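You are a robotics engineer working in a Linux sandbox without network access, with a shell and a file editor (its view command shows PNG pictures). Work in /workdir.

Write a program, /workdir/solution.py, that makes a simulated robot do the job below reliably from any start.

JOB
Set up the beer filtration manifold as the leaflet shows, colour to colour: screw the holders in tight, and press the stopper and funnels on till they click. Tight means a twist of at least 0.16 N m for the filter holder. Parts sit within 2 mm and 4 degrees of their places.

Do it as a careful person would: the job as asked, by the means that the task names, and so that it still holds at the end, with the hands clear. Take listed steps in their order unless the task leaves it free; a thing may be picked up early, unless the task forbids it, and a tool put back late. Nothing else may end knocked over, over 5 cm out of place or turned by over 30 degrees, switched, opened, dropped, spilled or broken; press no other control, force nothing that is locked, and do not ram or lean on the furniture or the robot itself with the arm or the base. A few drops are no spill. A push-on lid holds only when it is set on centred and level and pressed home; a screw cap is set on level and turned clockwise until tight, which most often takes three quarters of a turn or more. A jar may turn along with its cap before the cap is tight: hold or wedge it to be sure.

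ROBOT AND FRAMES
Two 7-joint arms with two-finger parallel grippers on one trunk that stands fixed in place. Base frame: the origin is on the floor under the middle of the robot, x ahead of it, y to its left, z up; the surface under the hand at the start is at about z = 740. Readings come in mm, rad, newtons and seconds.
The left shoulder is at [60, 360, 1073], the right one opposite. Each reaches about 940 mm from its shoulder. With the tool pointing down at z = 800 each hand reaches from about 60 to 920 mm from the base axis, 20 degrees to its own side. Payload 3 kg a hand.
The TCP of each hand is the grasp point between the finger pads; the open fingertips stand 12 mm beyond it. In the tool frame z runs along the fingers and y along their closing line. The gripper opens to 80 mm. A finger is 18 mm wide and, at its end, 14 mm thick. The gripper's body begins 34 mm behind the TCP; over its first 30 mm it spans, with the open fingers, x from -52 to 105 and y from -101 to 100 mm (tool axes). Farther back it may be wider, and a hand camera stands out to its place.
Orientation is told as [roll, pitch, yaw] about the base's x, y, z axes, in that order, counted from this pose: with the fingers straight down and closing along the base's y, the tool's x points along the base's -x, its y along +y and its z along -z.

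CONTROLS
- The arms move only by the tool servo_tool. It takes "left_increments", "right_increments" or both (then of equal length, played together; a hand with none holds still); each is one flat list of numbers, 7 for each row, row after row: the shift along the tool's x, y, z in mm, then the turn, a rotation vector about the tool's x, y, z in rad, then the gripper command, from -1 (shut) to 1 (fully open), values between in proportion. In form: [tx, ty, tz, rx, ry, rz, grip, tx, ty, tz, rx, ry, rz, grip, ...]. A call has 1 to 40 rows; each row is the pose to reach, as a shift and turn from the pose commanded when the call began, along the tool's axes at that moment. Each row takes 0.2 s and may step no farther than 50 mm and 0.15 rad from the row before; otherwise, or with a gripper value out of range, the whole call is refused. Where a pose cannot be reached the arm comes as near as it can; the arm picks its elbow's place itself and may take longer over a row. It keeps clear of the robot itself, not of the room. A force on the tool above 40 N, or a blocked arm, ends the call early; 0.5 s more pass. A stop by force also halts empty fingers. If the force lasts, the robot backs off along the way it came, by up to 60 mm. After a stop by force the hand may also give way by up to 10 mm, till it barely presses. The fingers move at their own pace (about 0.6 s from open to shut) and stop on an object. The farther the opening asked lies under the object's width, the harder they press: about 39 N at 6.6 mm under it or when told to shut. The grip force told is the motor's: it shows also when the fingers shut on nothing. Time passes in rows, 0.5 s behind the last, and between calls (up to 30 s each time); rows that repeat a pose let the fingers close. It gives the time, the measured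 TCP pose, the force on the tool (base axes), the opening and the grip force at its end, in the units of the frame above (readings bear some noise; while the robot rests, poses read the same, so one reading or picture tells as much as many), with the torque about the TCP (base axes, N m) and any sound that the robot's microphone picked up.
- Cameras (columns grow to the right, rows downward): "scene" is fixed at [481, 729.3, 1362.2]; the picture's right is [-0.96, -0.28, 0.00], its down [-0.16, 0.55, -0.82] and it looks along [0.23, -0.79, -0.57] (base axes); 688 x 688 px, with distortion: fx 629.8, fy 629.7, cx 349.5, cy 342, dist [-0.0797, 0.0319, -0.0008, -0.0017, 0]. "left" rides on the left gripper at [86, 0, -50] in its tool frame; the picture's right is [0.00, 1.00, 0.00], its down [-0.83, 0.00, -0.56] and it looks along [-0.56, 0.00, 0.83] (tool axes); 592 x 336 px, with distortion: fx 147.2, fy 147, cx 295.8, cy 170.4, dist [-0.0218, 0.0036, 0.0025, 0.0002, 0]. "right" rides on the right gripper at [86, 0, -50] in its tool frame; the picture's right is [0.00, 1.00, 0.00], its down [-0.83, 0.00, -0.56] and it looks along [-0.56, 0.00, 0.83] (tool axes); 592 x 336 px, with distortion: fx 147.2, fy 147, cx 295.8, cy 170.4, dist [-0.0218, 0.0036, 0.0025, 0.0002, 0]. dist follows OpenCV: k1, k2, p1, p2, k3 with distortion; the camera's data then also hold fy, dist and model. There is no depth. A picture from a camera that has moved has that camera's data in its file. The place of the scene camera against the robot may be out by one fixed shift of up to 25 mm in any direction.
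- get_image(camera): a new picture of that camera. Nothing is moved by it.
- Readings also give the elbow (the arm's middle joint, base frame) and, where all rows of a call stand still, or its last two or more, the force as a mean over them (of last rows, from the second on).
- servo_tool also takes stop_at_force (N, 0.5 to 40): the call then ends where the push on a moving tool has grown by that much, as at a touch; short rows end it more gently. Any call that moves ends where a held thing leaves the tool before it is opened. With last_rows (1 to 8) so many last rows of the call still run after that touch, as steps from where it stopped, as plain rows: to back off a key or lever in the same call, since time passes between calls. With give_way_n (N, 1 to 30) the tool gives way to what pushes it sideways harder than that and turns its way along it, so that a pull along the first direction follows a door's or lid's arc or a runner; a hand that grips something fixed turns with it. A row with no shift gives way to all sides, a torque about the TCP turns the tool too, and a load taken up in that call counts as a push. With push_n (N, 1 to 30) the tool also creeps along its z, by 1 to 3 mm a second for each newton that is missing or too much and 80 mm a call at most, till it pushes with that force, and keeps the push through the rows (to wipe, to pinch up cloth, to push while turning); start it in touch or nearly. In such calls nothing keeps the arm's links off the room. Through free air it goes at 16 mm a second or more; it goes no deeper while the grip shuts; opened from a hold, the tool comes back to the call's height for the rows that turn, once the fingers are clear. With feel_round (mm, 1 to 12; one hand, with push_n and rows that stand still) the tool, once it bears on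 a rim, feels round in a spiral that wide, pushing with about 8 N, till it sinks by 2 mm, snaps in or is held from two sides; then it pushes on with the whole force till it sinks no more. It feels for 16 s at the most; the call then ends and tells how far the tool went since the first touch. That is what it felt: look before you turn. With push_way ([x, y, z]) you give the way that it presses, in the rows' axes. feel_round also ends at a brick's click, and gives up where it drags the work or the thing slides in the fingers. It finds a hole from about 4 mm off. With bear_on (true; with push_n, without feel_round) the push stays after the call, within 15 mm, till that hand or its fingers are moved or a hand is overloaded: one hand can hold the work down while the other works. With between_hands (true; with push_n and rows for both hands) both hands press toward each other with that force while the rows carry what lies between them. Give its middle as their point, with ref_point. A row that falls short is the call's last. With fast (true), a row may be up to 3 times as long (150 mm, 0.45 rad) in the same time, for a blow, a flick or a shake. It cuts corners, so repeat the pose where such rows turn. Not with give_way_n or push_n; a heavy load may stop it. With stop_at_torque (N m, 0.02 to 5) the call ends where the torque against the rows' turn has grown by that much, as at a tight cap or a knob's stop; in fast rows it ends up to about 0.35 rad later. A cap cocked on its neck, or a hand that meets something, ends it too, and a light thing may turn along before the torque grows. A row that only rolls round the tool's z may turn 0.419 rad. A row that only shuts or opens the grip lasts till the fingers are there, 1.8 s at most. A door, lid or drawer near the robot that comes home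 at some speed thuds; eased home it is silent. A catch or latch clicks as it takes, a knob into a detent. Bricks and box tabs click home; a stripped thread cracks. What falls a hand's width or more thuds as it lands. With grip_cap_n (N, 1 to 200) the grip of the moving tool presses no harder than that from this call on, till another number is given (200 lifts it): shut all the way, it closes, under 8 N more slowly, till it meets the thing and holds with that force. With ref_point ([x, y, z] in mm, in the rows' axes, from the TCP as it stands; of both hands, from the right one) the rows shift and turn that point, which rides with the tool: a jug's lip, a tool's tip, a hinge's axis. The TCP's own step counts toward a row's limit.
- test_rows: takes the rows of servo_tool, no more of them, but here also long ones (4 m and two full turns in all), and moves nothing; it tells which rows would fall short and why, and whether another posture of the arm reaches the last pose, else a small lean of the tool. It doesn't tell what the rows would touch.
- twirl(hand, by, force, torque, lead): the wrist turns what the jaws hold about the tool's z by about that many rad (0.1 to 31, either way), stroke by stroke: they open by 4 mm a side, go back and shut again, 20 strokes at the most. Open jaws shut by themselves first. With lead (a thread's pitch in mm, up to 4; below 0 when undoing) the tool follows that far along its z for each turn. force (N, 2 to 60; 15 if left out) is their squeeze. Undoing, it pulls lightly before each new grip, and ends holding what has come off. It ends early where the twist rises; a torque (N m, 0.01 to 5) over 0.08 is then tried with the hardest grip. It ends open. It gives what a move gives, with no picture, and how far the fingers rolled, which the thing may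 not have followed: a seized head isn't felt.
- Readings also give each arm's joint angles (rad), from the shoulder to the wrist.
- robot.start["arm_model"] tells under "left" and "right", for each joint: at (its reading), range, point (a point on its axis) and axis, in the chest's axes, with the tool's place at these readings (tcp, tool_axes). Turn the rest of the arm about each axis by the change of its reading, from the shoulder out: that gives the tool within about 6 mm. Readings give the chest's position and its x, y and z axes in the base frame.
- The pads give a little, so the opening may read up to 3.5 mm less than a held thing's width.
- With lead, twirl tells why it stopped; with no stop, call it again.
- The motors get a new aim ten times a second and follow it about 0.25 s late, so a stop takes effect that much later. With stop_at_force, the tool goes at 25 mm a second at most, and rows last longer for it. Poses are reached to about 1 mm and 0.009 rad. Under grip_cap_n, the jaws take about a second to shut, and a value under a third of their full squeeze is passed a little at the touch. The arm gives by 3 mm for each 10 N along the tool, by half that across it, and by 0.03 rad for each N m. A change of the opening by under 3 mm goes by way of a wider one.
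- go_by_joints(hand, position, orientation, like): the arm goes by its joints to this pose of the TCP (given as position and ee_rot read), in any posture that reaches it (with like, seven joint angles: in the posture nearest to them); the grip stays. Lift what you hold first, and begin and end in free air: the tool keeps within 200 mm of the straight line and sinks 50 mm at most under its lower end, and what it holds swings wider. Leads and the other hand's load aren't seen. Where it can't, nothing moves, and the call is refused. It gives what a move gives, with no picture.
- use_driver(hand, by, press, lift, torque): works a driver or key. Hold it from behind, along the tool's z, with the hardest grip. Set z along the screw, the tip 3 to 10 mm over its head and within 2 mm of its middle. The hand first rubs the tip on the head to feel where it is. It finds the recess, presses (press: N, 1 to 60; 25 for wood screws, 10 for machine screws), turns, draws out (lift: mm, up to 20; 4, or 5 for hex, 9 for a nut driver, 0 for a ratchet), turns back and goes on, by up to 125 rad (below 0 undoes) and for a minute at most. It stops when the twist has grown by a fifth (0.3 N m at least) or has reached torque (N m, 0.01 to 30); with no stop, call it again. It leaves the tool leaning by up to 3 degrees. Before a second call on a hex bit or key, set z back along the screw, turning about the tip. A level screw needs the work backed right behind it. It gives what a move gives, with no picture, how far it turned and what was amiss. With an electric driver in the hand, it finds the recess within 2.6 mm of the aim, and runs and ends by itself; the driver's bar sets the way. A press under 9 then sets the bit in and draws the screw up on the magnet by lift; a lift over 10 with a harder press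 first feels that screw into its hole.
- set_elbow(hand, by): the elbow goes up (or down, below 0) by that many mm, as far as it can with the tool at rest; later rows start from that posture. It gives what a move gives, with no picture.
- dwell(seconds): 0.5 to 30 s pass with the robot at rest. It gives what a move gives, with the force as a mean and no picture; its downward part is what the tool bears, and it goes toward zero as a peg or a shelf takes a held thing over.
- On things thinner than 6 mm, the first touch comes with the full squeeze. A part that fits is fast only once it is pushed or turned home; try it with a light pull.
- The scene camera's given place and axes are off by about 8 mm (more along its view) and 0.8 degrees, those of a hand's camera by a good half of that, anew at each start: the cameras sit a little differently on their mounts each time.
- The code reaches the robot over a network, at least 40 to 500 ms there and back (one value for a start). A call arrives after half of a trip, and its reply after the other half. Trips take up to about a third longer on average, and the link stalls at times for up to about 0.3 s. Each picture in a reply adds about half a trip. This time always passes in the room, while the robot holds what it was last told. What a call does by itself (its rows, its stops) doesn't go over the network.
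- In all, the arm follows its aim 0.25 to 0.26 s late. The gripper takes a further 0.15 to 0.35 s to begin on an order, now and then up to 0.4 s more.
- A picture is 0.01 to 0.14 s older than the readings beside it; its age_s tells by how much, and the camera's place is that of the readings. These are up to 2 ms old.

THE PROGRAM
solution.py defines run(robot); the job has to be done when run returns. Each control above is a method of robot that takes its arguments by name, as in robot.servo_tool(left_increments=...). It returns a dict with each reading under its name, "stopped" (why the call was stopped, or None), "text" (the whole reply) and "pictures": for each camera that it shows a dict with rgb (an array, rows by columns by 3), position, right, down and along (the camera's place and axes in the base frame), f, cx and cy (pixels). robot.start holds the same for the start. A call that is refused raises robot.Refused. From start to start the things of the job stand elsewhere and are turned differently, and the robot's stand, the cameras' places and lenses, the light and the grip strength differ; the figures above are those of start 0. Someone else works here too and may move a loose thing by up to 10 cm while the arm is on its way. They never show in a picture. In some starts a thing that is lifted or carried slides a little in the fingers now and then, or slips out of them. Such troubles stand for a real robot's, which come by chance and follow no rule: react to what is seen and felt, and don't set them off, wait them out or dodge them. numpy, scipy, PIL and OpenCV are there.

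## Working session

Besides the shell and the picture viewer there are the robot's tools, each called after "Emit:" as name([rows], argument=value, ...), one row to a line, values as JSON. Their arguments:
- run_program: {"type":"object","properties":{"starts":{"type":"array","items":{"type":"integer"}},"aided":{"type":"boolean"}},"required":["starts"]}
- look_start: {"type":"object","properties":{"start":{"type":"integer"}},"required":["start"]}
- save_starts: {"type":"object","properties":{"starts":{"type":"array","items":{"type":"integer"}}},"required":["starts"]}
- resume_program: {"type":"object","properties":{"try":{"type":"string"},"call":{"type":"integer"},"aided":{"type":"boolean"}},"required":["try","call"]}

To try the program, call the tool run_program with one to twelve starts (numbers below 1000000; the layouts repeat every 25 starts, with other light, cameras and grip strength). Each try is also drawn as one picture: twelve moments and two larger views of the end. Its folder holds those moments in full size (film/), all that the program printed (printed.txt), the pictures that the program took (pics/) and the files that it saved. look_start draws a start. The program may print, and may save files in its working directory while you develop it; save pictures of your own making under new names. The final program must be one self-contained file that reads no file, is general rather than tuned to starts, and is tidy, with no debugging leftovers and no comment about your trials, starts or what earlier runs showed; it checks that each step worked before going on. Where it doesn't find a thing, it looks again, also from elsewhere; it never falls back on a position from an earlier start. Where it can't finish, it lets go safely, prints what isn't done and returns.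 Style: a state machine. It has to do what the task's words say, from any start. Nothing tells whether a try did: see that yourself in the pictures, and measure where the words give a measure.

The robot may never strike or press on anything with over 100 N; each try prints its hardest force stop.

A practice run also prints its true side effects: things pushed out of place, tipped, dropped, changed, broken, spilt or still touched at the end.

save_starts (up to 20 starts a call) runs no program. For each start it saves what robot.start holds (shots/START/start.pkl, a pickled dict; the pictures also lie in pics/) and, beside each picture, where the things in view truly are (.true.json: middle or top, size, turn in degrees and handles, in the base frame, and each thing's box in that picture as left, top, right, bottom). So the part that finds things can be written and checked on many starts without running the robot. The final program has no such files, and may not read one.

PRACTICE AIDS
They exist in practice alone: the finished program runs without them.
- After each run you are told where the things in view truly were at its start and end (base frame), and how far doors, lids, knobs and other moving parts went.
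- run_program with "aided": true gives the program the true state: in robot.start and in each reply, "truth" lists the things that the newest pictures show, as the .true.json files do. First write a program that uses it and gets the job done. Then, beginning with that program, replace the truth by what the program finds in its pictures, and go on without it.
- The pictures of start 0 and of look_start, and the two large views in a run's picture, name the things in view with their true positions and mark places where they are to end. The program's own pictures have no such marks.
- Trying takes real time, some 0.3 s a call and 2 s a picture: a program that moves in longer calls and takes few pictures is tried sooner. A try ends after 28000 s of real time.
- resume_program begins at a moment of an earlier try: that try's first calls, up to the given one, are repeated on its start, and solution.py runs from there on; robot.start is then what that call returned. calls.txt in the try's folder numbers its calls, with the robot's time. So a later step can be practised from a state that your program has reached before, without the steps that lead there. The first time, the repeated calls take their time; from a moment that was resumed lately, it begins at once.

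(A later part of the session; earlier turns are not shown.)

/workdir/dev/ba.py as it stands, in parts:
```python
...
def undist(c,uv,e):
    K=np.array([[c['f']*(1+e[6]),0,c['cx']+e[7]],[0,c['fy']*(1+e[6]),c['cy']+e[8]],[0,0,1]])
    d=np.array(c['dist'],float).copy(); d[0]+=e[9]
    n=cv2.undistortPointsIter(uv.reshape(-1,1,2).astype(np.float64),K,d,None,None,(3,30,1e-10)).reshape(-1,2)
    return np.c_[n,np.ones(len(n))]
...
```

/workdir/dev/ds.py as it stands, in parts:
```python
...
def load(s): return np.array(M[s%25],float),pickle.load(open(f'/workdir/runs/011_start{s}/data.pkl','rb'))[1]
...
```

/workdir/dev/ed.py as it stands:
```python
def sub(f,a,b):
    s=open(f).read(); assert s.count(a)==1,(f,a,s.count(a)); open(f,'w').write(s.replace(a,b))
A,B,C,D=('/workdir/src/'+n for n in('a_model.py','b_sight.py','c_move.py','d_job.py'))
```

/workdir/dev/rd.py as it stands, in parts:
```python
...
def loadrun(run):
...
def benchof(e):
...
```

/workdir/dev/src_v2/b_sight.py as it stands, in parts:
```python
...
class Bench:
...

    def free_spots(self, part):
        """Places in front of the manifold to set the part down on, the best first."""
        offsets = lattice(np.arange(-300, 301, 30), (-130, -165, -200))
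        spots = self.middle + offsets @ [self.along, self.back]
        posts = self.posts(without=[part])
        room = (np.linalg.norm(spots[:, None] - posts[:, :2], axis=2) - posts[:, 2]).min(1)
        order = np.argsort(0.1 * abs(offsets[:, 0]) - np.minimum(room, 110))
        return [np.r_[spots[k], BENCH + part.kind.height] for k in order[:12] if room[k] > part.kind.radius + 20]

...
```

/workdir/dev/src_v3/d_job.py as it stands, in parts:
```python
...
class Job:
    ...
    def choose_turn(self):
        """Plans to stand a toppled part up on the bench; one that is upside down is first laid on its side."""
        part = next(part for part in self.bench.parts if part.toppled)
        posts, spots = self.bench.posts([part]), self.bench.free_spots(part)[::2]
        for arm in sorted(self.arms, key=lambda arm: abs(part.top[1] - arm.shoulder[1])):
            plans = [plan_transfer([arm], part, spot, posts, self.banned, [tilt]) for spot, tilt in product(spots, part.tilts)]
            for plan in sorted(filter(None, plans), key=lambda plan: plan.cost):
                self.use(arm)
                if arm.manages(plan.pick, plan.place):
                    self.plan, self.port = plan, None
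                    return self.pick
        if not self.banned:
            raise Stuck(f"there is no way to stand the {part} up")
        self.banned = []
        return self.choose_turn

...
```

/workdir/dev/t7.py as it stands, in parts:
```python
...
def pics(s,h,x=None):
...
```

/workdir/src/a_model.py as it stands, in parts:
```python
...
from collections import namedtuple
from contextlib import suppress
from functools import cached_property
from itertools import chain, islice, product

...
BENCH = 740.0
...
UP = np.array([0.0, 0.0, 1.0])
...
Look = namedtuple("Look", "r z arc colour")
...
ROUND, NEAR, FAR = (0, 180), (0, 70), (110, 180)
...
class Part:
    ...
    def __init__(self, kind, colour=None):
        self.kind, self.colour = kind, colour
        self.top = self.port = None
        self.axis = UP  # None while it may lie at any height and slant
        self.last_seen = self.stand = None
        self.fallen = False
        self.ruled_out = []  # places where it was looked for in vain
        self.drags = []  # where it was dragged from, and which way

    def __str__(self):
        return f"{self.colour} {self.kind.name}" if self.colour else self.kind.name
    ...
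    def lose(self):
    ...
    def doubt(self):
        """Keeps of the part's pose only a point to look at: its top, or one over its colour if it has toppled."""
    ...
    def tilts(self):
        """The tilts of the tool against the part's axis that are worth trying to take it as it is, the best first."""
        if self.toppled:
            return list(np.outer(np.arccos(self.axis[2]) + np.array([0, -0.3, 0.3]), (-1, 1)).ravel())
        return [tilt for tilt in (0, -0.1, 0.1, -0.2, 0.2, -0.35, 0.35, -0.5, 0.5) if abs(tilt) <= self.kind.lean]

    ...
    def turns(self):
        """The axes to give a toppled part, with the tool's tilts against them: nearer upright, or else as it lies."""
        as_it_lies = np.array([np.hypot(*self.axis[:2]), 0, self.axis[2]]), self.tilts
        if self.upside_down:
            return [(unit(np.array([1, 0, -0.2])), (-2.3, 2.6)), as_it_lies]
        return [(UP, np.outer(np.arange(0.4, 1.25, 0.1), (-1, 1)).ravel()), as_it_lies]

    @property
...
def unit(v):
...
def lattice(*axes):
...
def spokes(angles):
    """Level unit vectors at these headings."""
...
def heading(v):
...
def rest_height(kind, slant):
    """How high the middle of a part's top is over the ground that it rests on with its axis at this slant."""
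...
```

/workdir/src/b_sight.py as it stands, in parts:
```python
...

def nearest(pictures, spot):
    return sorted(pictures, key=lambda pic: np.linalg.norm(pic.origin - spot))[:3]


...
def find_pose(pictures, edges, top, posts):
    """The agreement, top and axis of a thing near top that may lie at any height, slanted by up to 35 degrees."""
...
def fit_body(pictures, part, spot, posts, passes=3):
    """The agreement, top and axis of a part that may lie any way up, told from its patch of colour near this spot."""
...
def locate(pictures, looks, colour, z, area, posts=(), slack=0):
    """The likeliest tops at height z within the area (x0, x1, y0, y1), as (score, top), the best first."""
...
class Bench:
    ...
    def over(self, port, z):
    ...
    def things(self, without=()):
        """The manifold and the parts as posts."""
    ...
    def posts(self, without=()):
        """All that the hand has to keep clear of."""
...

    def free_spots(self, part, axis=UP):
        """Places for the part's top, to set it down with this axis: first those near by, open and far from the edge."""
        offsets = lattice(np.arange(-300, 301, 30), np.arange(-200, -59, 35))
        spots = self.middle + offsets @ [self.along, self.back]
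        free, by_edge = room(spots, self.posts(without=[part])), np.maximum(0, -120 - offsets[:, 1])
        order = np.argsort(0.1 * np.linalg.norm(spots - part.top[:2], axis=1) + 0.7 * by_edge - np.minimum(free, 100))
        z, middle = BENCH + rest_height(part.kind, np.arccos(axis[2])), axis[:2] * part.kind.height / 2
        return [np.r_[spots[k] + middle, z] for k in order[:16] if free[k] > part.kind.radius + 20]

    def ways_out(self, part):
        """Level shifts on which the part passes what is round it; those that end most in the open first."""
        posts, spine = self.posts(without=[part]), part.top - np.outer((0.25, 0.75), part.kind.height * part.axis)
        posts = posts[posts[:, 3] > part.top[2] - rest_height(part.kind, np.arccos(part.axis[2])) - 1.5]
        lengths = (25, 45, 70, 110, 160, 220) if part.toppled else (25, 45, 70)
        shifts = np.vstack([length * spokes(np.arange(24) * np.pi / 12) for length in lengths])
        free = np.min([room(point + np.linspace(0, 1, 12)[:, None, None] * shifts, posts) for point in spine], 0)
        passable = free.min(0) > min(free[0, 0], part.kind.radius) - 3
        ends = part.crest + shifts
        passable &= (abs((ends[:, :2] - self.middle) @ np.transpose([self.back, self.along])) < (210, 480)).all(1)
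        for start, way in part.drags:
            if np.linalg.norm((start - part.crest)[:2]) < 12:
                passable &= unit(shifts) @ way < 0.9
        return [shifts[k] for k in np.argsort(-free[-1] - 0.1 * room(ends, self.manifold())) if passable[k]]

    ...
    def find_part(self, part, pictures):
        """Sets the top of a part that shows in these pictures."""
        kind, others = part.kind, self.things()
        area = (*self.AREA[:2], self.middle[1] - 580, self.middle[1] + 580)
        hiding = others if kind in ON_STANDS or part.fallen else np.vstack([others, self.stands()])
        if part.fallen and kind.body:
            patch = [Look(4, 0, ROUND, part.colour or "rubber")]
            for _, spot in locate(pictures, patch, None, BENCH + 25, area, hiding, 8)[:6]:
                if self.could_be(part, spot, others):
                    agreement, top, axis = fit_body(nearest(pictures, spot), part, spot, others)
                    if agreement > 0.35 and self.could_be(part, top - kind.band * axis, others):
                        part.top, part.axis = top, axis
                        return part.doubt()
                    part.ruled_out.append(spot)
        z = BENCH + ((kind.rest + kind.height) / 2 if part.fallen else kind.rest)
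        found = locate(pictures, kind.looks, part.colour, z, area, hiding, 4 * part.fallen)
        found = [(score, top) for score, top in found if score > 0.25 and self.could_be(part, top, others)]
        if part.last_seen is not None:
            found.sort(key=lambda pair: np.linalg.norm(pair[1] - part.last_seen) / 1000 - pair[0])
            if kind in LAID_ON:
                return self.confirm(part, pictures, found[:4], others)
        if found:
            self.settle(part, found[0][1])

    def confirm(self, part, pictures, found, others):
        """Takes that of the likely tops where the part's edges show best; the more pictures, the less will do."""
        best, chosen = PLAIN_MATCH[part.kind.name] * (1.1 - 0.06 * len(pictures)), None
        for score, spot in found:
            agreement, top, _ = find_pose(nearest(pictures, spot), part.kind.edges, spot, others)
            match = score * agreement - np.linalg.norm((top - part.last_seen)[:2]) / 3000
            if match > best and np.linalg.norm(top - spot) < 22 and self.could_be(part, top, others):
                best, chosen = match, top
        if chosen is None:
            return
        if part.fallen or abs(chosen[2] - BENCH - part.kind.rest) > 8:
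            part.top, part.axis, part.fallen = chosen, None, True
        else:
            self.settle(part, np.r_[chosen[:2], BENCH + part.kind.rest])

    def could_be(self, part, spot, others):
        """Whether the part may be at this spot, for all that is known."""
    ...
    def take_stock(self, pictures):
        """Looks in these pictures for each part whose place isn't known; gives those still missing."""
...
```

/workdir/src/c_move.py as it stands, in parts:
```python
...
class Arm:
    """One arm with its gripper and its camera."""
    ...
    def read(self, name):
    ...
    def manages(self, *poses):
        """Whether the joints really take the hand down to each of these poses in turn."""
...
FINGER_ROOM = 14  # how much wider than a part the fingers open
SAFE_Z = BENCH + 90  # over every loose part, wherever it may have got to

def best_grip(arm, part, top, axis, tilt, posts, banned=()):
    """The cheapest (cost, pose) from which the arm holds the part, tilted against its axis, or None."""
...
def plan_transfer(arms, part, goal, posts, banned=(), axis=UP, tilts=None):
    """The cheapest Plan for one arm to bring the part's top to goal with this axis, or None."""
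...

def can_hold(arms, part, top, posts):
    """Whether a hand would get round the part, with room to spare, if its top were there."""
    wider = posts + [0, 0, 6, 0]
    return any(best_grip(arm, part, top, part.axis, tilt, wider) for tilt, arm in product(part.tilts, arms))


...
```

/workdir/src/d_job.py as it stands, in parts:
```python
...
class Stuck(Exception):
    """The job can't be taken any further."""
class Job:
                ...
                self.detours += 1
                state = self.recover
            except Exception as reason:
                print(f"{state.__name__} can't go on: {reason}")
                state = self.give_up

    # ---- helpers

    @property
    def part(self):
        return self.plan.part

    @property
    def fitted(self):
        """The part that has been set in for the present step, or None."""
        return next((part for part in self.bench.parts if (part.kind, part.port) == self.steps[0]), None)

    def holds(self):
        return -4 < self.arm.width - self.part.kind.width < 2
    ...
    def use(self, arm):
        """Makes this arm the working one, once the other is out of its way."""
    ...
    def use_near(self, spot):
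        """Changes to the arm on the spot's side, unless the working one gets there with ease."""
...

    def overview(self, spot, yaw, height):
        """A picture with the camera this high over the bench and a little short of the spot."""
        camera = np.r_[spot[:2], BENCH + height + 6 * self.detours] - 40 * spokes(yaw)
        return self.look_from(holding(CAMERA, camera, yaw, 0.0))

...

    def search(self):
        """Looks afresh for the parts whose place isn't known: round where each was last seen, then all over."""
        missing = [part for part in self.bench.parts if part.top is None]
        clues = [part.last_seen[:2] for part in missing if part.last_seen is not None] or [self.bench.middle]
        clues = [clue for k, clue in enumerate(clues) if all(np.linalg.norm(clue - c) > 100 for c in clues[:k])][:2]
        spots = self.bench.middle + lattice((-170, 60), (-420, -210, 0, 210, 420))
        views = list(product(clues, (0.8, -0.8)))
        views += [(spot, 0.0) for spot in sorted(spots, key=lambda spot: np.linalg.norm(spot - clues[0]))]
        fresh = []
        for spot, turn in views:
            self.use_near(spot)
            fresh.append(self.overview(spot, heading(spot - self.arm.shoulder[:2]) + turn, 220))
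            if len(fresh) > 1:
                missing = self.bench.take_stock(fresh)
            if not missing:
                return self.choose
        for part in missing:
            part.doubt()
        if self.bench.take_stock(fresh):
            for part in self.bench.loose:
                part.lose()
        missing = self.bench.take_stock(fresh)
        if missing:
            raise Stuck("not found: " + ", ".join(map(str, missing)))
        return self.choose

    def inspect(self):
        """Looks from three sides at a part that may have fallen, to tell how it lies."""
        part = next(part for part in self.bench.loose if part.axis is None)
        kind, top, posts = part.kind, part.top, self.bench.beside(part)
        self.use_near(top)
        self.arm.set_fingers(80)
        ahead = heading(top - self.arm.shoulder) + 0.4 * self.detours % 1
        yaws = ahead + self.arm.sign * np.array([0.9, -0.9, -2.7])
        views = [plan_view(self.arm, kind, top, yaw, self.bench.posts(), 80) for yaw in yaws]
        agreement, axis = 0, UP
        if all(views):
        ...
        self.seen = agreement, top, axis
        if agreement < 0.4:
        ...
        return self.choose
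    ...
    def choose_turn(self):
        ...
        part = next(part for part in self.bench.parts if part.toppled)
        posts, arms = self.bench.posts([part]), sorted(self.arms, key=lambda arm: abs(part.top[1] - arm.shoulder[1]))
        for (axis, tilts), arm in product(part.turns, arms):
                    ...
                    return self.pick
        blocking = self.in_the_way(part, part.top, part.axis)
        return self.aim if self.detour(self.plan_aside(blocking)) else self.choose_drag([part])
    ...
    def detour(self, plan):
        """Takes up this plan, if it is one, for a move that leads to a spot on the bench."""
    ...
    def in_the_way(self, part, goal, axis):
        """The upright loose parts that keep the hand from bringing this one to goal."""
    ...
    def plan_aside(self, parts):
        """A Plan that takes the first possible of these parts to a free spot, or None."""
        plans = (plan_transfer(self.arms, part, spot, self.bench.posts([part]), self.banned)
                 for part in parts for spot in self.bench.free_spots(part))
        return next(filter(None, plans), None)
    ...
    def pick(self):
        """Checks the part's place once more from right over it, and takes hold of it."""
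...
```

```bash
cd /workdir/dev && cat > e7.py <<'EOF'
from ed import *
sub(A, "from contextlib import suppress\n", "from contextlib import suppress\nfrom copy import copy\n")
sub(A, """        self.drags = []  # where it was dragged from, and which way
""", """        self.drags = []  # where it was dragged from, and which way
        self.dead_ends = []  # tops and axes from which it couldn't be turned up
""")
sub(A, """    @property
    def toppled(self):
""", """    def laid(self, spot, axis):
        \"\"\"The part as it would be if it rested on this spot of the bench with this axis.\"\"\"
        part = copy(self)
        part.axis = axis
        part.top = np.r_[spot + axis[:2] * self.kind.height / 2, BENCH + rest_height(self.kind, part.slant)]
        return part

    @property
    def slant(self):
        return np.arccos(np.clip(self.axis[2], -1, 1))

    @property
    def toppled(self):
""")
sub(A, "np.outer(np.arccos(self.axis[2]) + np.array([0, -0.3, 0.3]), (-1, 1))", "np.outer(self.slant + np.array([0, -0.3, 0.3]), (-1, 1))")
sub(A, """        \"\"\"The axes to give a toppled part, with the tool's tilts against them: nearer upright, or else as it lies.\"\"\"
        as_it_lies = np.array([np.hypot(*self.axis[:2]), 0, self.axis[2]]), self.tilts
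        if self.upside_down:
            return [(unit(np.array([1, 0, -0.2])), (-2.3, 2.6)), as_it_lies]
        return [(UP, np.outer(np.arange(0.4, 1.25, 0.1), (-1, 1)).ravel()), as_it_lies]
""", """        \"\"\"The slants nearer upright that a toppled part can be set down with: on its side, on its foot, or leaning.\"\"\"
        if self.upside_down:
            return [1.77]
        (radius, lower, _), (foot_radius, foot, _) = self.kind.body[-2:]
        leaning = np.arctan2(lower - foot, radius - foot_radius)
        return [0.0, leaning] if self.slant > leaning + 0.2 else [0.0]

    @property
    def in_dead_end(self):
        return any(np.linalg.norm(top - self.top) < 50 and axis @ self.axis > 0.9 for top, axis in self.dead_ends)
""")
sub(B, """    def free_spots(self, part, axis=UP):
        \"\"\"Places for the part's top, to set it down with this axis: first those near by, open and far from the edge.\"\"\"
""", """    def free_spots(self, part):
        \"\"\"Spots to set the part down on: first those that are near by, open and far from the bench's edge.\"\"\"
""")
sub(B, """        z, middle = BENCH + rest_height(part.kind, np.arccos(axis[2])), axis[:2] * part.kind.height / 2
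        return [np.r_[spots[k] + middle, z] for k in order[:16] if free[k] > part.kind.radius + 20]
""", """        return [spots[k] for k in order[:16] if free[k] > part.kind.radius + 20]
""")
sub(B, "rest_height(part.kind, np.arccos(part.axis[2]))", "rest_height(part.kind, part.slant)")
sub(C, """def can_hold(arms, part, top, posts):
    \"\"\"Whether a hand would get round the part, with room to spare, if its top were there.\"\"\"
    wider = posts + [0, 0, 6, 0]
    return any(best_grip(arm, part, top, part.axis, tilt, wider) for tilt, arm in product(part.tilts, arms))
""", """def plan_turns(arms, part, slant, spots, posts, banned=(), look_ahead=True):
    \"\"\"Plans that set a toppled part down at this slant, upright or such that it can then be turned further up.\"\"\"
    tilts = np.outer((part.slant + slant) / 2 + np.arange(-0.3, 0.45, 0.1), (-1, 1)).ravel()
    grips = [(arm, tilt) for arm, tilt in product(arms, tilts)
             if best_grip(arm, part, part.top, part.axis, tilt, posts, banned)]
    axes = np.cos(slant) * UP + np.sin(slant) * spokes(np.arange(8 if 0.1 < slant < 3 else 1) * np.pi / 4)
    for (rank, spot), axis in product(enumerate(spots if grips else ()), axes):
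        later = part.laid(spot, axis)
        if look_ahead and later.toppled:
            ways_on = (plan_turns(arms, later, turn, [spot], posts + SPARE, look_ahead=False) for turn in later.turns)
            if later.in_dead_end or not any(chain(*ways_on)):
                continue
        plans = (plan_transfer([arm], part, later.top, posts, banned, axis, [tilt]) for arm, tilt in grips)
        yield from (plan._replace(cost=plan.cost + 2 * rank) for plan in plans if plan)


def can_hold(arms, part, top, posts):
    \"\"\"Whether a hand would get round the part, with room to spare, if its top were there.\"\"\"
    return any(best_grip(arm, part, top, part.axis, tilt, posts + SPARE) for tilt, arm in product(part.tilts, arms))
""")
sub(C, """SAFE_Z = BENCH + 90""", """SPARE = np.array([0, 0, 6, 0])  # widens posts, for what is only foreseen
SAFE_Z = BENCH + 90""")
s=open(D).read(); i=s.index("        posts, arms = self.bench.posts([part]), sorted(self.arms"); j=s.index("        blocking = self.in_the_way(part, part.top, part.axis)")
s=s[:i]+'''        posts, spots = self.bench.posts([part]), self.bench.free_spots(part)[::2]
        part.dead_ends.append((part.top, part.axis))
        for slant in [*part.turns, part.slant]:
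            plans = plan_turns(self.arms, part, slant, spots, posts, self.banned)
            for plan in sorted(plans, key=lambda plan: plan.cost)[:60]:
                self.use(plan.arm)
                if plan.arm.manages(plan.pick, plan.place):
                    self.detour(plan)
                    return self.pick
'''+s[j:]
open(D,'w').write(s)
sub(D, """        plans = (plan_transfer(self.arms, part, spot, self.bench.posts([part]), self.banned)
""", """        plans = (plan_transfer(self.arms, part, part.laid(spot, UP).top, self.bench.posts([part]), self.banned)
""")
EOF
python e7.py && grep -n "free_spots\|dead_end" ../src/*.py; sed -n '/def choose_turn/,/def choose_drag/p' ../src/d_job.py
```

```text
../src/a_model.py:91:        self.dead_ends = []  # tops and axes from which it couldn't be turned up
../src/a_model.py:146:    def in_dead_end(self):
../src/a_model.py:147:        return any(np.linalg.norm(top - self.top) < 50 and axis @ self.axis > 0.9 for top, axis in self.dead_ends)
../src/b_sight.py:344:    def free_spots(self, part):
../src/c_move.py:251:            if later.in_dead_end or not any(chain(*ways_on)):
../src/d_job.py:233:        posts, spots = self.bench.posts([part]), self.bench.free_spots(part)[::2]
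../src/d_job.py:234:        part.dead_ends.append((part.top, part.axis))
../src/d_job.py:290:                 for part in parts for spot in self.bench.free_spots(part))
    def choose_turn(self):
        """Plans a move that brings a toppled part nearer to standing upright on the bench."""
        part = next(part for part in self.bench.parts if part.toppled)
        posts, spots = self.bench.posts([part]), self.bench.free_spots(part)[::2]
        part.dead_ends.append((part.top, part.axis))
        for slant in [*part.turns, part.slant]:
            plans = plan_turns(self.arms, part, slant, spots, posts, self.banned)
            for plan in sorted(plans, key=lambda plan: plan.cost)[:60]:
                self.use(plan.arm)
                if plan.arm.manages(plan.pick, plan.place):
                    self.detour(plan)
                    return self.pick
        blocking = self.in_the_way(part, part.top, part.axis)
        return self.aim if self.detour(self.plan_aside(blocking)) else self.choose_drag([part])

    def choose_drag(self, parts):
```

```bash
cd /workdir/dev && python - <<'EOF'
from ed import *
sub(A,"        self.dead_ends = []  # tops and axes from which it couldn't be turned up\n","        self.past = []  # tops and axes with which it has lain toppled\n")
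sub(A,"""    def in_dead_end(self):
        return any(np.linalg.norm(top - self.top) < 50 and axis @ self.axis > 0.9 for top, axis in self.dead_ends)""","""    def lies_as_before(self):
        return any(np.linalg.norm(top - self.top) < 50 and axis @ self.axis > 0.9 for top, axis in self.past)""")
sub(C,"later.in_dead_end","later.lies_as_before")
sub(D,"part.dead_ends.append","part.past.append")
EOF
cat > w5.py <<'EOF'
from rd import *
import time
class R:
    start=pickle.load(open(sorted(glob.glob('/workdir/shots/*/start.pkl'))[0],'rb'))
arms=[Arm(R,'left'),Arm(R,'right')]
for run in sys.argv[1:]:
    D=loadrun(run); es=[e for e in D if e['state']=='pick' and any(f[1] is not None and f[1][2]<0.8 for f in e['flags'])]
    for e in (es[:1]+es[-1:]):
        B=benchof(e); part=next(p for p in B.parts if p.toppled); print(run,part,part.top[:2]-B.middle,part.axis)
        for it in range(5):
            posts,spots=B.posts([part]),B.free_spots(part)[::2]; part.past.append((part.top,part.axis)); t0=time.time()
            for slant in [*part.turns,part.slant]:
                plans=sorted(plan_turns(arms,part,slant,spots,posts),key=lambda p:p.cost)
                if plans: break
            if not plans: print('   none',round(time.time()-t0,1)); break
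            p=plans[0]; print(f'   slant {slant:.2f} n{len(plans)} {p.arm.side} c{p.cost:.0f} pick y{p.pick.yaw:.2f} t{p.pick.tilt:.2f} place y{p.place.yaw:.2f} t{p.place.tilt:.2f}',p.goal[:2]-B.middle,p.axis,round(time.time()-t0,1))
            part.top,part.axis=p.goal,p.axis
            if part.slant>1.7 and not part.upside_down: q=part.laid(p.goal[:2]-p.axis[:2]*part.kind.height/2,unit(p.axis*[1,1,0])); part.top,part.axis=q.top,q.axis
            if not part.toppled: break
EOF
OMP_NUM_THREADS=1 python w5.py 038_start19 038_start14 038_start1 038_start15 038_start10 037_start14 037_start5 037_start2 037_start9
```

```text
038_start19 blue holder [111.82 190.52] [ 0.81 -0.59 -0.  ]
   slant 1.02 n104 left c14 pick y-0.63 t0.27 place y-0.79 t-0.27 [-116.05   46.27] [ 0.6  -0.6   0.52] 3.8
   slant 0.00 n8 left c32 pick y-0.79 t0.41 place y-0.16 t-0.61 [-129.93   60.15] [0. 0. 1.] 0.4
038_start19 blue holder [-106.6    59.03] [ 1.   -0.03  0.07]
   slant 1.02 n349 left c11 pick y-0.03 t0.24 place y-0.79 t-0.24 [-116.05   46.27] [ 0.6  -0.6   0.52] 5.2
   slant 0.00 n8 left c32 pick y-0.79 t0.41 place y-0.16 t-0.61 [-129.93   60.15] [0. 0. 1.] 0.3
038_start14 red holder [101.46 -10.33] [-0. -0. -1.]
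   slant 1.77 n73 right c36 pick y-0.94 t0.79 place y0.00 t-0.59 [-107.53  149.93] [ 0.98  0.   -0.2 ] 8.9
   slant 1.02 n161 left c20 pick y0.00 t0.07 place y0.00 t-0.47 [-110.44  119.93] [0.85 0.   0.52] 5.0
   slant 0.00 n28 left c21 pick y0.00 t0.51 place y-0.31 t-0.51 [-130.08  149.93] [0. 0. 1.] 0.8
038_start14 red holder [-105.36  148.48] [ 1.   -0.01  0.05]
   slant 1.02 n136 left c22 pick y-0.01 t0.05 place y0.00 t-0.45 [-110.44  119.93] [0.85 0.   0.52] 4.8
   slant 0.00 n28 left c21 pick y0.00 t0.51 place y-0.31 t-0.51 [-130.08  149.93] [0. 0. 1.] 0.8
038_start1 blue holder [-75.82 -28.87] [0.86 0.03 0.52]
   slant 1.03 n162 right c8 pick y0.04 t0.00 place y0.79 t-0.00 [-116.16  -15.68] [0.61 0.61 0.52] 3.8
   slant 0.00 n68 right c21 pick y0.79 t0.51 place y0.63 t-0.51 [-95.     0.29] [0. 0. 1.] 1.4
038_start1 blue holder [-108.09  -89.18] [ 1.   -0.03  0.06]
   slant 1.02 n325 right c13 pick y-0.03 t0.24 place y0.00 t-0.24 [-110.65  -89.61] [0.85 0.   0.52] 4.3
   slant 0.00 n32 right c20 pick y0.00 t0.51 place y0.31 t-0.51 [-130.27  -89.61] [0. 0. 1.] 0.7
038_start15 red holder [117.86 129.43] [ 0.73 -0.39  0.56]
   none 0.1
038_start15 red holder [-107.41  151.27] [1.   0.03 0.06]
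   slant 1.02 n78 left c18 pick y0.03 t0.15 place y0.00 t-0.35 [-110.43  179.96] [0.85 0.   0.52] 4.5
   slant 0.00 n24 left c40 pick y-3.14 t-0.21 place y-1.73 t0.81 [-130.05  149.96] [0. 0. 1.] 0.6
038_start10 red funnel [ 94.67 -92.3 ] [-1.    0.09  0.01]
   none 0.1
038_start10 red funnel [-90.8  172.69] [1.   0.03 0.  ]
   slant 0.00 n16 left c48 pick y-3.11 t-0.38 place y-0.16 t1.18 [-129.96  240.02] [0. 0. 1.] 0.4
037_start14 red holder [ 75.85 209.21] [-0. -0. -1.]
   slant 1.77 n48 left c45 pick y-2.20 t-0.39 place y-0.79 t0.99 [-180.97  165.91] [-0.69  0.69 -0.2 ] 8.3
   slant 0.00 n32 left c37 pick y-0.79 t-0.59 place y-0.94 t0.99 [-165.03  179.97] [0. 0. 1.] 0.9
037_start14 red holder [ 75.85 209.21] [-0. -0. -1.]
   slant 1.77 n48 left c45 pick y-2.20 t-0.39 place y-0.79 t0.99 [-180.97  165.91] [-0.69  0.69 -0.2 ] 8.0
   slant 0.00 n32 left c37 pick y-0.79 t-0.59 place y-0.94 t0.99 [-165.03  179.97] [0. 0. 1.] 0.9
037_start5 red funnel [117.67 -59.09] [ 0.01 -1.   -0.02]
   slant 1.59 n137 right c11 pick y1.58 t0.00 place y0.00 t0.00 [-169.04  -29.77] [-1.    0.   -0.02] 4.3
   slant 0.00 n128 left c36 pick y-3.14 t0.80 place y-0.31 t-0.80 [-130.05  -29.77] [0. 0. 1.] 1.2
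037_start5 red funnel [-161.14   60.47] [ 1.    0.01 -0.01]
   slant 0.00 n48 left c45 pick y-3.14 t-0.59 place y-1.57 t0.99 [-129.95   30.23] [0. 0. 1.] 1.0
037_start2 red funnel [ 107.96 -146.71] [ 0.15 -0.99 -0.  ]
   slant 0.00 n7 right c47 pick y1.72 t-0.39 place y1.73 t1.19 [-129.99  -30.05] [0. 0. 1.] 0.1
037_start2 red funnel [ 107.96 -146.71] [ 0.15 -0.99 -0.  ]
   slant 0.00 n7 right c47 pick y1.72 t-0.39 place y1.73 t1.19 [-129.99  -30.05] [0. 0. 1.] 0.1
037_start9 red funnel [ 95.62 176.63] [-0.16  0.99  0.  ]
   slant 0.00 n8 left c42 pick y-1.41 t-0.38 place y-0.16 t1.18 [-94.88 300.04] [0. 0. 1.] 0.1
037_start9 red funnel [ 95.62 176.63] [-0.16  0.99  0.  ]
   slant 0.00 n8 left c42 pick y-1.41 t-0.38 place y-0.16 t1.18 [-94.88 300.04] [0. 0. 1.] 0.1
```

```bash
cd /workdir/dev && cat g1.py; awk '/DROPPED/{p=1} p' ../runs/038_start7/log.txt | grep -v servo | cut -c1-250 | head -30; OMP_NUM_THREADS=1 python g1.py 038_start7 "[633,199,764]" 12
```

```text
from rd import *
D=loadrun(sys.argv[1]); c=np.array(eval(sys.argv[2])); n=int(sys.argv[3])
ims=[crop(e,c,70,200)[0] for e in D[-n:]]
mont(ims,'a.png',6,1)
   DROPPED blue holder 0.44 [632.9 201.8 885.8] ([633.0, 199.0, 764.0], 10)
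[recover] t158 #80 blue holder blue left
[choose] t163 #83 blue holder blue left
[search] t163 #83 blue holder blue left
      #87 picture 20
      #90 picture 21
      #93 picture 22
      #96 picture 23
      #99 picture 24
      #103 picture 25
      #106 picture 26
      #110 picture 27
      #115 picture 28
      #118 picture 29
      #121 picture 30
      #124 picture 31
   !! Stuck not found: blue holder, lid
[give_up] t277 #124 blue holder blue right
```

View /workdir/dev/a.png

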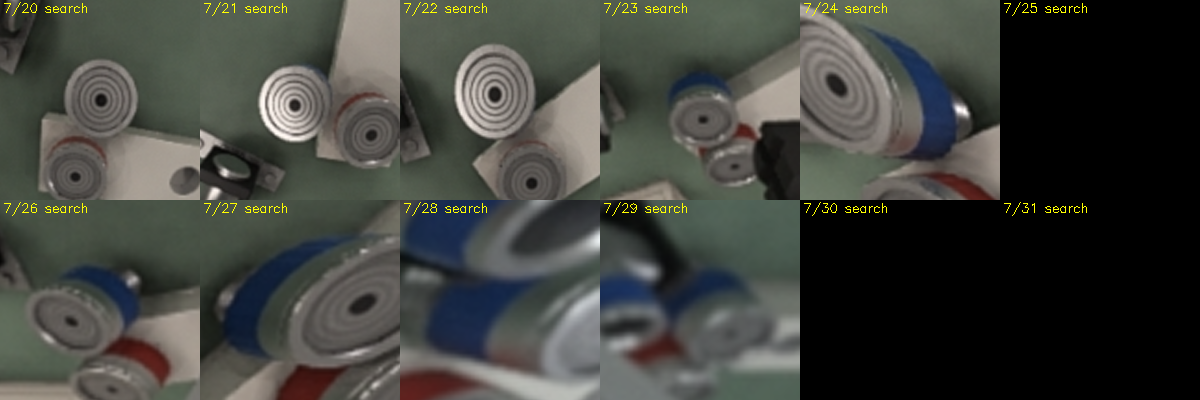

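```bash
cd /workdir/dev && cat > w6.py <<'EOF'
from rd import *
D=loadrun('038_start7'); es=[e for e in D if e['state']=='search']; B=benchof(es[0]); pics=[e['P'] for e in es]
part=B.parts[0]; print(part,part.top,part.fallen,part.last_seen,[(str(p),p.top) for p in B.parts])
others=B.things(); kind=part.kind; area=(*B.AREA[:2],B.middle[1]-580,B.middle[1]+580)
for n in (2,3,4,5,7,12):
    P=pics[:n]
    c=locate(P,[Look(4,0,ROUND,'blue')],None,BENCH+25,area,others,8)[:3]
    print(n,'patch',[(round(s,2),t[:2]) for s,t in c])
    for s,t in c[:2]: print('    body',B.could_be(part,t,others),fit_body(nearest(P,t),part,t,others))
    c=locate(P,kind.looks,'blue',BENCH+49,area,others,4)[:3]
    print(n,'looks',[(round(s,2),t[:2],B.could_be(part,t,others)) for s,t in c])
for p in pics: print(p.origin)
EOF
OMP_NUM_THREADS=1 python w6.py 2>&1 | sed 's/np.float64//g;s/array//g' | cut -c1-420
```

```text
blue holder None True [632.9 201.8 885.8] [('blue holder', None), ('red holder', ([682.8 , 206.83, 792.  ])), ('stopper', ([420.  , -78.04, 770.  ])), ('disc', ([ 628.  , -282.04,  760.5 ])), ('disc', ([ 636.  , -366.04,  760.5 ])), ('gasket', ([ 572.  , -382.04,  758.  ])), ('gasket', ([ 556.  , -298.04,  758.  ])), ('blue funnel', ([396.  , 337.96, 818.  ])), ('red funnel', ([676.  , -26.04, 818.  ])), ('lid', ([50
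2 patch []
2 looks []
3 patch []
3 looks []
4 patch []
4 looks []
5 patch [((0.3), ([616.  , 213.96]))]
    body True ((-2.4519832807613076e-06), ([590.41, 291.57, 786.31]), ([-0.03,  0.01,  1.  ]))
5 looks [((0.19), ([636.  , 197.96]), np.True_)]
7 patch [((0.36), ([616.  , 209.96]))]
    body True ((-2.4519832807613076e-06), ([590.41, 287.57, 786.31]), ([-0.03,  0.01,  1.  ]))
7 looks [((0.19), ([636.  , 197.96]), np.True_)]
12 patch [((0.41), ([616.  , 205.96])), ((0.29), ([652.  , 205.96])), ((0.13), ([616.  , 169.96]))]
    body True ((-2.4519832807613076e-06), ([590.41, 283.57, 786.31]), ([-0.03,  0.01,  1.  ]))
    body True ((-2.4519832807613076e-06), ([626.41, 283.57, 786.31]), ([-0.03,  0.01,  1.  ]))
12 looks [((0.17), ([636.  , 197.96]), np.True_)]
[601.32 182.56 970.62]
[614.   233.68 970.99]
[634.43 208.97 970.97]
[404.69 214.35 970.54]
[634.27 405.45 971.9 ]
[638.93   8.48 970.99]
[404.22 406.19 970.13]
[414.34  14.11 969.49]
[ 632.27 -222.51  963.25]
[ 402.33 -227.26  966.11]
[ 632.75 -418.53  966.11]
[ 404.94 -417.52  966.12]
```

```bash
cd /workdir/dev && cat > e8.py <<'EOF'
from ed import *
sub(B, """def nearest(pictures, spot):
    return sorted(pictures, key=lambda pic: np.linalg.norm(pic.origin - spot))[:3]
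""", """def nearest(pictures, spot, count):
    return sorted(pictures, key=lambda pic: np.linalg.norm(pic.origin - spot))[:count]
""")
sub(B, "fit_body(nearest(pictures, spot), part", "fit_body(nearest(pictures, spot, 5), part")
sub(B, "find_pose(nearest(pictures, spot), part", "find_pose(nearest(pictures, spot, 3), part")
sub(B, """        found = [(score, top) for score, top in found if score > 0.25 and self.could_be(part, top, others)]
""", """        least = 0.16 if part.fallen and part.colour else 0.25
        found = [(score, top) for score, top in found if score > least and self.could_be(part, top, others)]
""")
sub(D, """    def overview(self, spot, yaw, height):
        \"\"\"A picture with the camera this high over the bench and a little short of the spot.\"\"\"
        camera = np.r_[spot[:2], BENCH + height + 6 * self.detours] - 40 * spokes(yaw)
""", """    def overview(self, spot, yaw, height, short=40):
        \"\"\"A picture with the camera this high over the bench and that far short of the spot.\"\"\"
        camera = np.r_[spot[:2], BENCH + height + 6 * self.detours] - short * spokes(yaw)
""")
s=open(D).read(); i=s.index("    def search(self):"); j=s.index("    def inspect(self):")
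s=s[:i]+'''    def search(self):
        """Looks afresh for the parts whose place isn't known: round where each was last seen, then twice all over."""
        bench = self.bench
        missing = [part for part in bench.parts if part.top is None]
        clues = [part.last_seen[:2] for part in missing if part.last_seen is not None] or [bench.middle]
        clues = [clue for k, clue in enumerate(clues) if all(np.linalg.norm(clue - c) > 100 for c in clues[:k])][:2]

        def sweep(rows, side, view):
            spots = bench.middle + lattice(rows, range(-side, side + 1, 210))
            return [(spot, view) for spot in sorted(spots, key=lambda spot: np.linalg.norm(spot - clues[0]))]

        close = list(product(clues, [(0.8, 40), (-0.8, 40)])) + list(product(clues, [(0, 120), (-2, 120)]))
        fresh = []
        for views in close + sweep((-170, 60), 420, (0, 40)), sweep((-100, 160), 315, (-1.2, 70)):
            for spot, (turn, short) in views:
                self.use_near(spot)
                yaw = heading(spot - self.arm.shoulder[:2]) + turn * self.arm.sign
                fresh.append(self.overview(spot, yaw, 220, short))
                if len(fresh) > 1 and not bench.take_stock(fresh):
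                    return self.choose
            for part in bench.take_stock(fresh):
                part.doubt()
            if not bench.take_stock(fresh):
                return self.choose
        for part in bench.loose:
            part.lose()
        missing = bench.take_stock(fresh)
        if missing:
            raise Stuck("not found: " + ", ".join(map(str, missing)))
        return self.choose

'''+s[j:]
open(D,'w').write(s)
EOF
python e8.py && sed -i 's/nearest(P,t)/nearest(P,t,5)/' w6.py && OMP_NUM_THREADS=1 python w6.py 2>&1 | sed 's/np.float64//g;s/array//g' | cut -c1-220 | sed -n 8,18p
```

```text
5 patch [((0.3), ([616.  , 213.96]))]
    body True ((0.5996687826052916), ([630.4 , 197.38, 787.65]), ([-0.11, -0.02,  0.99]))
5 looks [((0.19), ([636.  , 197.96]), np.True_)]
7 patch [((0.36), ([616.  , 209.96]))]
    body True ((0.6164818003490865), ([630.22, 198.32, 788.34]), ([-0.1 ,  0.04,  0.99]))
7 looks [((0.19), ([636.  , 197.96]), np.True_)]
12 patch [((0.41), ([616.  , 205.96])), ((0.29), ([652.  , 205.96])), ((0.13), ([616.  , 169.96]))]
    body True ((0.6410322129763538), ([629.24, 198.62, 788.04]), ([-0.09,  0.08,  0.99]))
    body True ((0.62973859481766), ([628.84, 196.14, 787.5 ]), ([-0.1 ,  0.09,  0.99]))
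12 looks [((0.17), ([636.  , 197.96]), np.True_)]
[601.32 182.56 970.62]
```

```bash
cd /workdir && dev/build.sh dev dev/p_cur.py
```

```text
1701 solution.py
```

Emit:
run_program(starts=[14,1,7,15,19,22], aided=true)

```text
start 14: the program ran to its end; ended at 726 s after 330 calls; force stops 0; side effects: none; picture: runs/039_start14/film.png
truly, at the start (base frame, mm): sintered disc middle [588.0, -236.0, 757.0], turned -75.0 degrees; gasket ring middle [520.0, -254.0, 755.0], turned -75.0 degrees; funnel lid middle [417.0, -183.0, 752.0], turned 61.0 degrees; sintered disc middle [610.0, -317.0, 757.0], turned -75.0 degrees; gasket ring middle [542.0, -335.0, 755.0], turned -75.0 degrees; funnel lid middle [488.0, -17.0, 752.0], turned 2.0 degrees; filter holder middle [705.0, 350.0, 769.0], turned -82.0 degrees; filter funnel middle [421.0, 316.0, 779.0], turned -164.0 degrees; filter holder middle [717.0, 261.0, 769.0], turned -82.0 degrees; filter funnel middle [544.0, 258.0, 779.0], turned -168.0 degrees; rubber stopper middle [611.0, 357.0, 755.0], turned -175.0 degrees; manifold leaflet middle [839.0, -85.0, 873.0], turned -98.0 degrees; drying board middle [565.0, -285.0, 746.0], turned -75.0 degrees; socket block middle [711.0, 306.0, 752.0], turned -82.0 degrees
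truly, at the end (base frame, mm): sintered disc middle [588.0, -236.0, 757.0], turned -75.0 degrees; gasket ring middle [520.0, -254.0, 755.0], turned -75.0 degrees; funnel lid middle [417.0, -183.0, 752.0], turned 61.0 degrees; sintered disc middle [610.0, -317.0, 757.0], turned -75.0 degrees; gasket ring middle [542.0, -335.0, 755.0], turned -75.0 degrees; funnel lid middle [488.0, -17.0, 752.0], turned 2.0 degrees; filter holder middle [610.0, 85.0, 817.0], turned 20.0 degrees; filter funnel middle [480.0, 140.0, 779.0], turned 180.0 degrees; filter holder middle [660.0, 67.0, 763.0], turned -91.0 degrees; filter funnel middle [544.0, 258.0, 779.0], turned -168.0 degrees; rubber stopper middle [611.0, 357.0, 755.0], turned -175.0 degrees; hose plug middle [406.0, -708.0, 748.0], turned 0.0 degrees; peg board middle [465.0, 720.0, 749.0], turned -90.0 degrees; hose plug middle [466.0, -748.0, 748.0], turned 0.0 degrees; sparger tube middle [685.0, 645.0, 829.0], turned -90.0 degrees; temperature probe middle [685.0, 695.0, 829.0], turned -90.0 degrees
lift: dropped on purpose
lift: dropped on purpose
search can't go on: not found: red holder
Not done: holder at the red port, stopper at the black port, disc at the blue port, disc at the red port, gasket at the blue port, gasket at the red port, funnel at the blue port, funnel at the red port, lid at the blue port, lid at the red port

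start 1: the program ran to its end; ended at 1467 s after 631 calls; force stops 1, the hardest at 40 N; side effects: none; picture: runs/039_start1/film.png
truly, at the start (base frame, mm): sintered disc middle [452.0, -185.0, 757.0], turned -88.0 degrees; gasket ring middle [382.0, -187.0, 755.0], turned -88.0 degrees; funnel lid middle [275.0, 22.0, 752.0], turned 62.0 degrees; sintered disc middle [455.0, -268.0, 757.0], turned -88.0 degrees; gasket ring middle [385.0, -271.0, 755.0], turned -88.0 degrees; funnel lid middle [293.0, -172.0, 752.0], turned 18.0 degrees; filter holder middle [471.0, 382.0, 769.0], turned -68.0 degrees; filter funnel middle [396.0, 147.0, 779.0], turned 144.0 degrees; filter holder middle [505.0, 298.0, 769.0], turned -68.0 degrees; filter funnel middle [378.0, 276.0, 779.0], turned -27.0 degrees; rubber stopper middle [411.0, -79.0, 755.0], turned -127.0 degrees; drying board middle [418.0, -228.0, 746.0], turned -88.0 degrees; socket block middle [488.0, 340.0, 752.0], turned -68.0 degrees; manifold leaflet middle [769.0, 154.0, 873.0], turned -84.0 degrees
truly, at the end (base frame, mm): sintered disc middle [510.0, -56.0, 841.0], turned -78.0 degrees; gasket ring middle [510.0, -56.0, 843.0], turned -87.0 degrees; funnel lid middle [275.0, 22.0, 752.0], turned 62.0 degrees; sintered disc middle [510.0, 135.0, 841.0], turned -69.0 degrees; gasket ring middle [510.0, 135.0, 843.0], turned -69.0 degrees; funnel lid middle [293.0, -172.0, 752.0], turned 18.0 degrees; filter holder middle [510.0, 135.0, 817.0], turned -97.0 degrees; filter funnel middle [400.0, 145.0, 779.0], turned 144.0 degrees; filter holder middle [510.0, -55.0, 817.0], turned -2.0 degrees; filter funnel middle [378.0, 276.0, 779.0], turned -27.0 degrees; rubber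 stopper middle [510.0, 40.0, 813.0], turned -127.0 degrees; hose plug middle [306.0, -658.0, 748.0], turned 0.0 degrees; hose plug middle [366.0, -698.0, 748.0], turned 0.0 degrees; socket block middle [488.0, 340.0, 752.0], turned -68.0 degrees; drying board middle [418.0, -228.0, 746.0], turned -88.0 degrees
lift: dropped on purpose
lift: dropped on purpose
lift: dropped on purpose
check: the right arm was stopped: stopped in row 2 (right hand): the force on the tool passed its limit at 40 N (the readings are from after the stop); the commanded pose is now the measured one
lift: dropped on purpose
search can't go on: not found: blue funnel
Not done: gasket at the blue port, funnel at the blue port, funnel at the red port, lid at the blue port, lid at the red port

start 7: the program ran to its end; ended at 1761 s after 684 calls; force stops 0; side effects: none; picture: runs/039_start7/film.png
truly, at the start (base frame, mm): sintered disc middle [627.0, -288.0, 757.0], turned -81.0 degrees; gasket ring middle [558.0, -299.0, 755.0], turned -81.0 degrees; funnel lid middle [507.0, -10.0, 752.0], turned 169.0 degrees; sintered disc middle [640.0, -371.0, 757.0], turned -81.0 degrees; gasket ring middle [571.0, -382.0, 755.0], turned -81.0 degrees; funnel lid middle [417.0, -377.0, 752.0], turned 38.0 degrees; filter holder middle [652.0, 292.0, 769.0], turned -70.0 degrees; filter funnel middle [398.0, 337.0, 779.0], turned 88.0 degrees; filter holder middle [683.0, 207.0, 769.0], turned -70.0 degrees; filter funnel middle [676.0, -24.0, 779.0], turned -104.0 degrees; rubber stopper middle [417.0, -78.0, 755.0], turned 138.0 degrees; socket block middle [667.0, 250.0, 752.0], turned -70.0 degrees; drying board middle [599.0, -335.0, 746.0], turned -81.0 degrees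; manifold leaflet middle [870.0, -53.0, 873.0], turned -83.0 degrees
truly, at the end (base frame, mm): sintered disc middle [610.0, -105.0, 841.0], turned -71.0 degrees; gasket ring middle [611.0, -105.0, 843.0], turned -71.0 degrees; funnel lid middle [507.0, -10.0, 752.0], turned 169.0 degrees; sintered disc middle [611.0, 85.0, 841.0], turned -63.0 degrees; gasket ring middle [610.0, 85.0, 843.0], turned -63.0 degrees; funnel lid middle [417.0, -377.0, 752.0], turned 38.0 degrees; filter holder middle [610.0, 85.0, 817.0], turned 96.0 degrees; filter funnel middle [440.0, 288.0, 779.0], turned 87.0 degrees; filter holder middle [610.0, -105.0, 817.0], turned 47.0 degrees; filter funnel middle [676.0, -24.0, 779.0], turned -104.0 degrees; rubber stopper middle [610.0, -10.0, 813.0], turned 148.0 degrees; air filter middle [465.0, 595.0, 769.0], turned -90.0 degrees; air filter middle [465.0, 650.0, 769.0], turned -90.0 degrees; spacer sleeve middle [465.0, 695.0, 762.0], turned -90.0 degrees; hose plug middle [406.0, -708.0, 748.0], turned 0.0 degrees; stirrer motor middle [580.0, 620.0, 778.0], turned -90.0 degrees
lift: dropped on purpose
pick: the fingers met something round the blue holder
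inspect: the blue holder can't be made out
lift: dropped on purpose
lift: dropped on purpose
lift: dropped on purpose
search can't go on: not found: blue funnel
Not done: funnel at the blue port, funnel at the red port, lid at the blue port, lid at the red port

start 15: the program ran to its end; ended at 311 s after 169 calls; force stops 0; side effects: filt holder blue on the floor; picture: runs/039_start15/film.png
truly, at the start (base frame, mm): sintered disc middle [628.0, -222.0, 757.0], turned -109.0 degrees; gasket ring middle [562.0, -199.0, 755.0], turned -109.0 degrees; funnel lid middle [556.0, -65.0, 752.0], turned 167.0 degrees; sintered disc middle [601.0, -302.0, 757.0], turned -109.0 degrees; gasket ring middle [535.0, -279.0, 755.0], turned -109.0 degrees; funnel lid middle [523.0, 105.0, 752.0], turned 176.0 degrees; filter holder middle [748.0, 428.0, 769.0], turned -68.0 degrees; filter funnel middle [424.0, 126.0, 779.0], turned -19.0 degrees; filter holder middle [781.0, 344.0, 769.0], turned -68.0 degrees; filter funnel middle [747.0, 158.0, 779.0], turned -75.0 degrees; rubber stopper middle [783.0, -43.0, 755.0], turned -72.0 degrees; drying board middle [581.0, -251.0, 746.0], turned -109.0 degrees
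truly, at the end (base frame, mm): sintered disc middle [628.0, -222.0, 757.0], turned -109.0 degrees; gasket ring middle [562.0, -199.0, 755.0], turned -109.0 degrees; funnel lid middle [556.0, -65.0, 752.0], turned 167.0 degrees; sintered disc middle [601.0, -302.0, 757.0], turned -109.0 degrees; gasket ring middle [535.0, -279.0, 755.0], turned -109.0 degrees; funnel lid middle [523.0, 105.0, 752.0], turned 176.0 degrees; filter funnel middle [424.0, 126.0, 779.0], turned -19.0 degrees; filter holder middle [781.0, 344.0, 769.0], turned -68.0 degrees; filter funnel middle [747.0, 158.0, 779.0], turned -75.0 degrees; rubber stopper middle [783.0, -43.0, 755.0], turned -72.0 degrees; hose plug middle [456.0, -608.0, 748.0], turned 0.0 degrees; hose plug middle [516.0, -648.0, 748.0], turned 0.0 degrees; air filter middle [515.0, 695.0, 769.0], turned -90.0 degrees; air filter middle [515.0, 750.0, 769.0], turned -90.0 degrees; spacer sleeve middle [515.0, 795.0, 762.0], turned -90.0 degrees; stirrer motor middle [630.0, 720.0, 778.0], turned -90.0 degrees
lift: dropped on purpose
search can't go on: not found: blue holder
Not done: holder at the blue port, holder at the red port, stopper at the black port, disc at the blue port, disc at the red port, gasket at the blue port, gasket at the red port, funnel at the blue port, funnel at the red port, lid at the blue port, lid at the red port

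start 19: the program ran to its end; ended at 1848 s after 910 calls; force stops 0; side effects: none; picture: runs/039_start19/film.png
truly, at the start (base frame, mm): sintered disc middle [551.0, -199.0, 757.0], turned -82.0 degrees; gasket ring middle [482.0, -208.0, 755.0], turned -82.0 degrees; funnel lid middle [424.0, 4.0, 752.0], turned 141.0 degrees; sintered disc middle [562.0, -282.0, 757.0], turned -82.0 degrees; gasket ring middle [493.0, -291.0, 755.0], turned -82.0 degrees; funnel lid middle [676.0, 52.0, 752.0], turned 99.0 degrees; filter holder middle [612.0, 428.0, 769.0], turned -98.0 degrees; filter funnel middle [568.0, 55.0, 779.0], turned -111.0 degrees; filter holder middle [599.0, 339.0, 769.0], turned -98.0 degrees; filter funnel middle [413.0, 291.0, 779.0], turned -149.0 degrees; rubber stopper middle [486.0, 487.0, 755.0], turned -88.0 degrees; drying board middle [522.0, -245.0, 746.0], turned -82.0 degrees; socket block middle [605.0, 384.0, 752.0], turned -98.0 degrees; manifold leaflet middle [877.0, 24.0, 873.0], turned -86.0 degrees; air filter middle [465.0, 695.0, 769.0], turned -90.0 degrees
truly, at the end (base frame, mm): sintered disc middle [610.0, -5.0, 841.0], turned -74.0 degrees; gasket ring middle [609.0, -5.0, 843.0], turned -74.0 degrees; funnel lid middle [424.0, 4.0, 752.0], turned 141.0 degrees; funnel lid middle [676.0, 52.0, 752.0], turned 99.0 degrees; filter holder middle [610.0, 185.0, 817.0], turned -29.0 degrees; filter funnel middle [610.0, 185.0, 872.0], turned -99.0 degrees; filter holder middle [610.0, -5.0, 817.0], turned -1.0 degrees; filter funnel middle [610.0, -5.0, 872.0], turned -173.0 degrees; rubber stopper middle [610.0, 90.0, 813.0], turned -78.0 degrees; drying board middle [522.0, -245.0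, 746.0], turned -82.0 degrees; socket block middle [605.0, 384.0, 752.0], turned -98.0 degrees
lift: dropped on purpose
lift: dropped on purpose
lift: dropped on purpose
lift: dropped on purpose
aim: the red funnel isn't where it was
lift: dropped on purpose
The manifold is set up.

start 22: the program ran to its end; ended at 1928 s after 764 calls; force stops 0; side effects: none; picture: runs/039_start22/film.png
truly, at the start (base frame, mm): sintered disc middle [597.0, -219.0, 757.0], turned -100.0 degrees; gasket ring middle [528.0, -207.0, 755.0], turned -100.0 degrees; funnel lid middle [463.0, 183.0, 752.0], turned -161.0 degrees; sintered disc middle [582.0, -302.0, 757.0], turned -100.0 degrees; gasket ring middle [513.0, -289.0, 755.0], turned -100.0 degrees; funnel lid middle [631.0, 3.0, 752.0], turned -62.0 degrees; filter holder middle [537.0, 460.0, 769.0], turned -56.0 degrees; filter funnel middle [417.0, 381.0, 779.0], turned 120.0 degrees; filter holder middle [587.0, 386.0, 769.0], turned -56.0 degrees; filter funnel middle [447.0, 44.0, 779.0], turned -156.0 degrees; rubber stopper middle [672.0, 141.0, 755.0], turned -12.0 degrees; drying board middle [555.0, -254.0, 746.0], turned -100.0 degrees; socket block middle [562.0, 423.0, 752.0], turned -56.0 degrees; manifold leaflet middle [840.0, -27.0, 873.0], turned -82.0 degrees
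truly, at the end (base frame, mm): sintered disc middle [560.0, -5.0, 841.0], turned -92.0 degrees; gasket ring middle [560.0, -5.0, 843.0], turned -92.0 degrees; funnel lid middle [463.0, 183.0, 752.0], turned -161.0 degrees; funnel lid middle [631.0, 3.0, 752.0], turned -62.0 degrees; filter holder middle [560.0, 185.0, 817.0], turned -85.0 degrees; filter funnel middle [560.0, 185.0, 872.0], turned -136.0 degrees; filter holder middle [560.0, -5.0, 817.0], turned 64.0 degrees; filter funnel middle [560.0, -5.0, 872.0], turned 74.0 degrees; rubber stopper middle [560.0, 90.0, 813.0], turned -33.0 degrees; drying board middle [555.0, -254.0, 746.0], turned -100.0 degrees; socket block middle [561.0, 425.0, 752.0], turned -56.0 degrees
lift: dropped on purpose
lift: dropped on purpose
lift: dropped on purpose
lift: dropped on purpose
lift: dropped on purpose
The manifold is set up.
```

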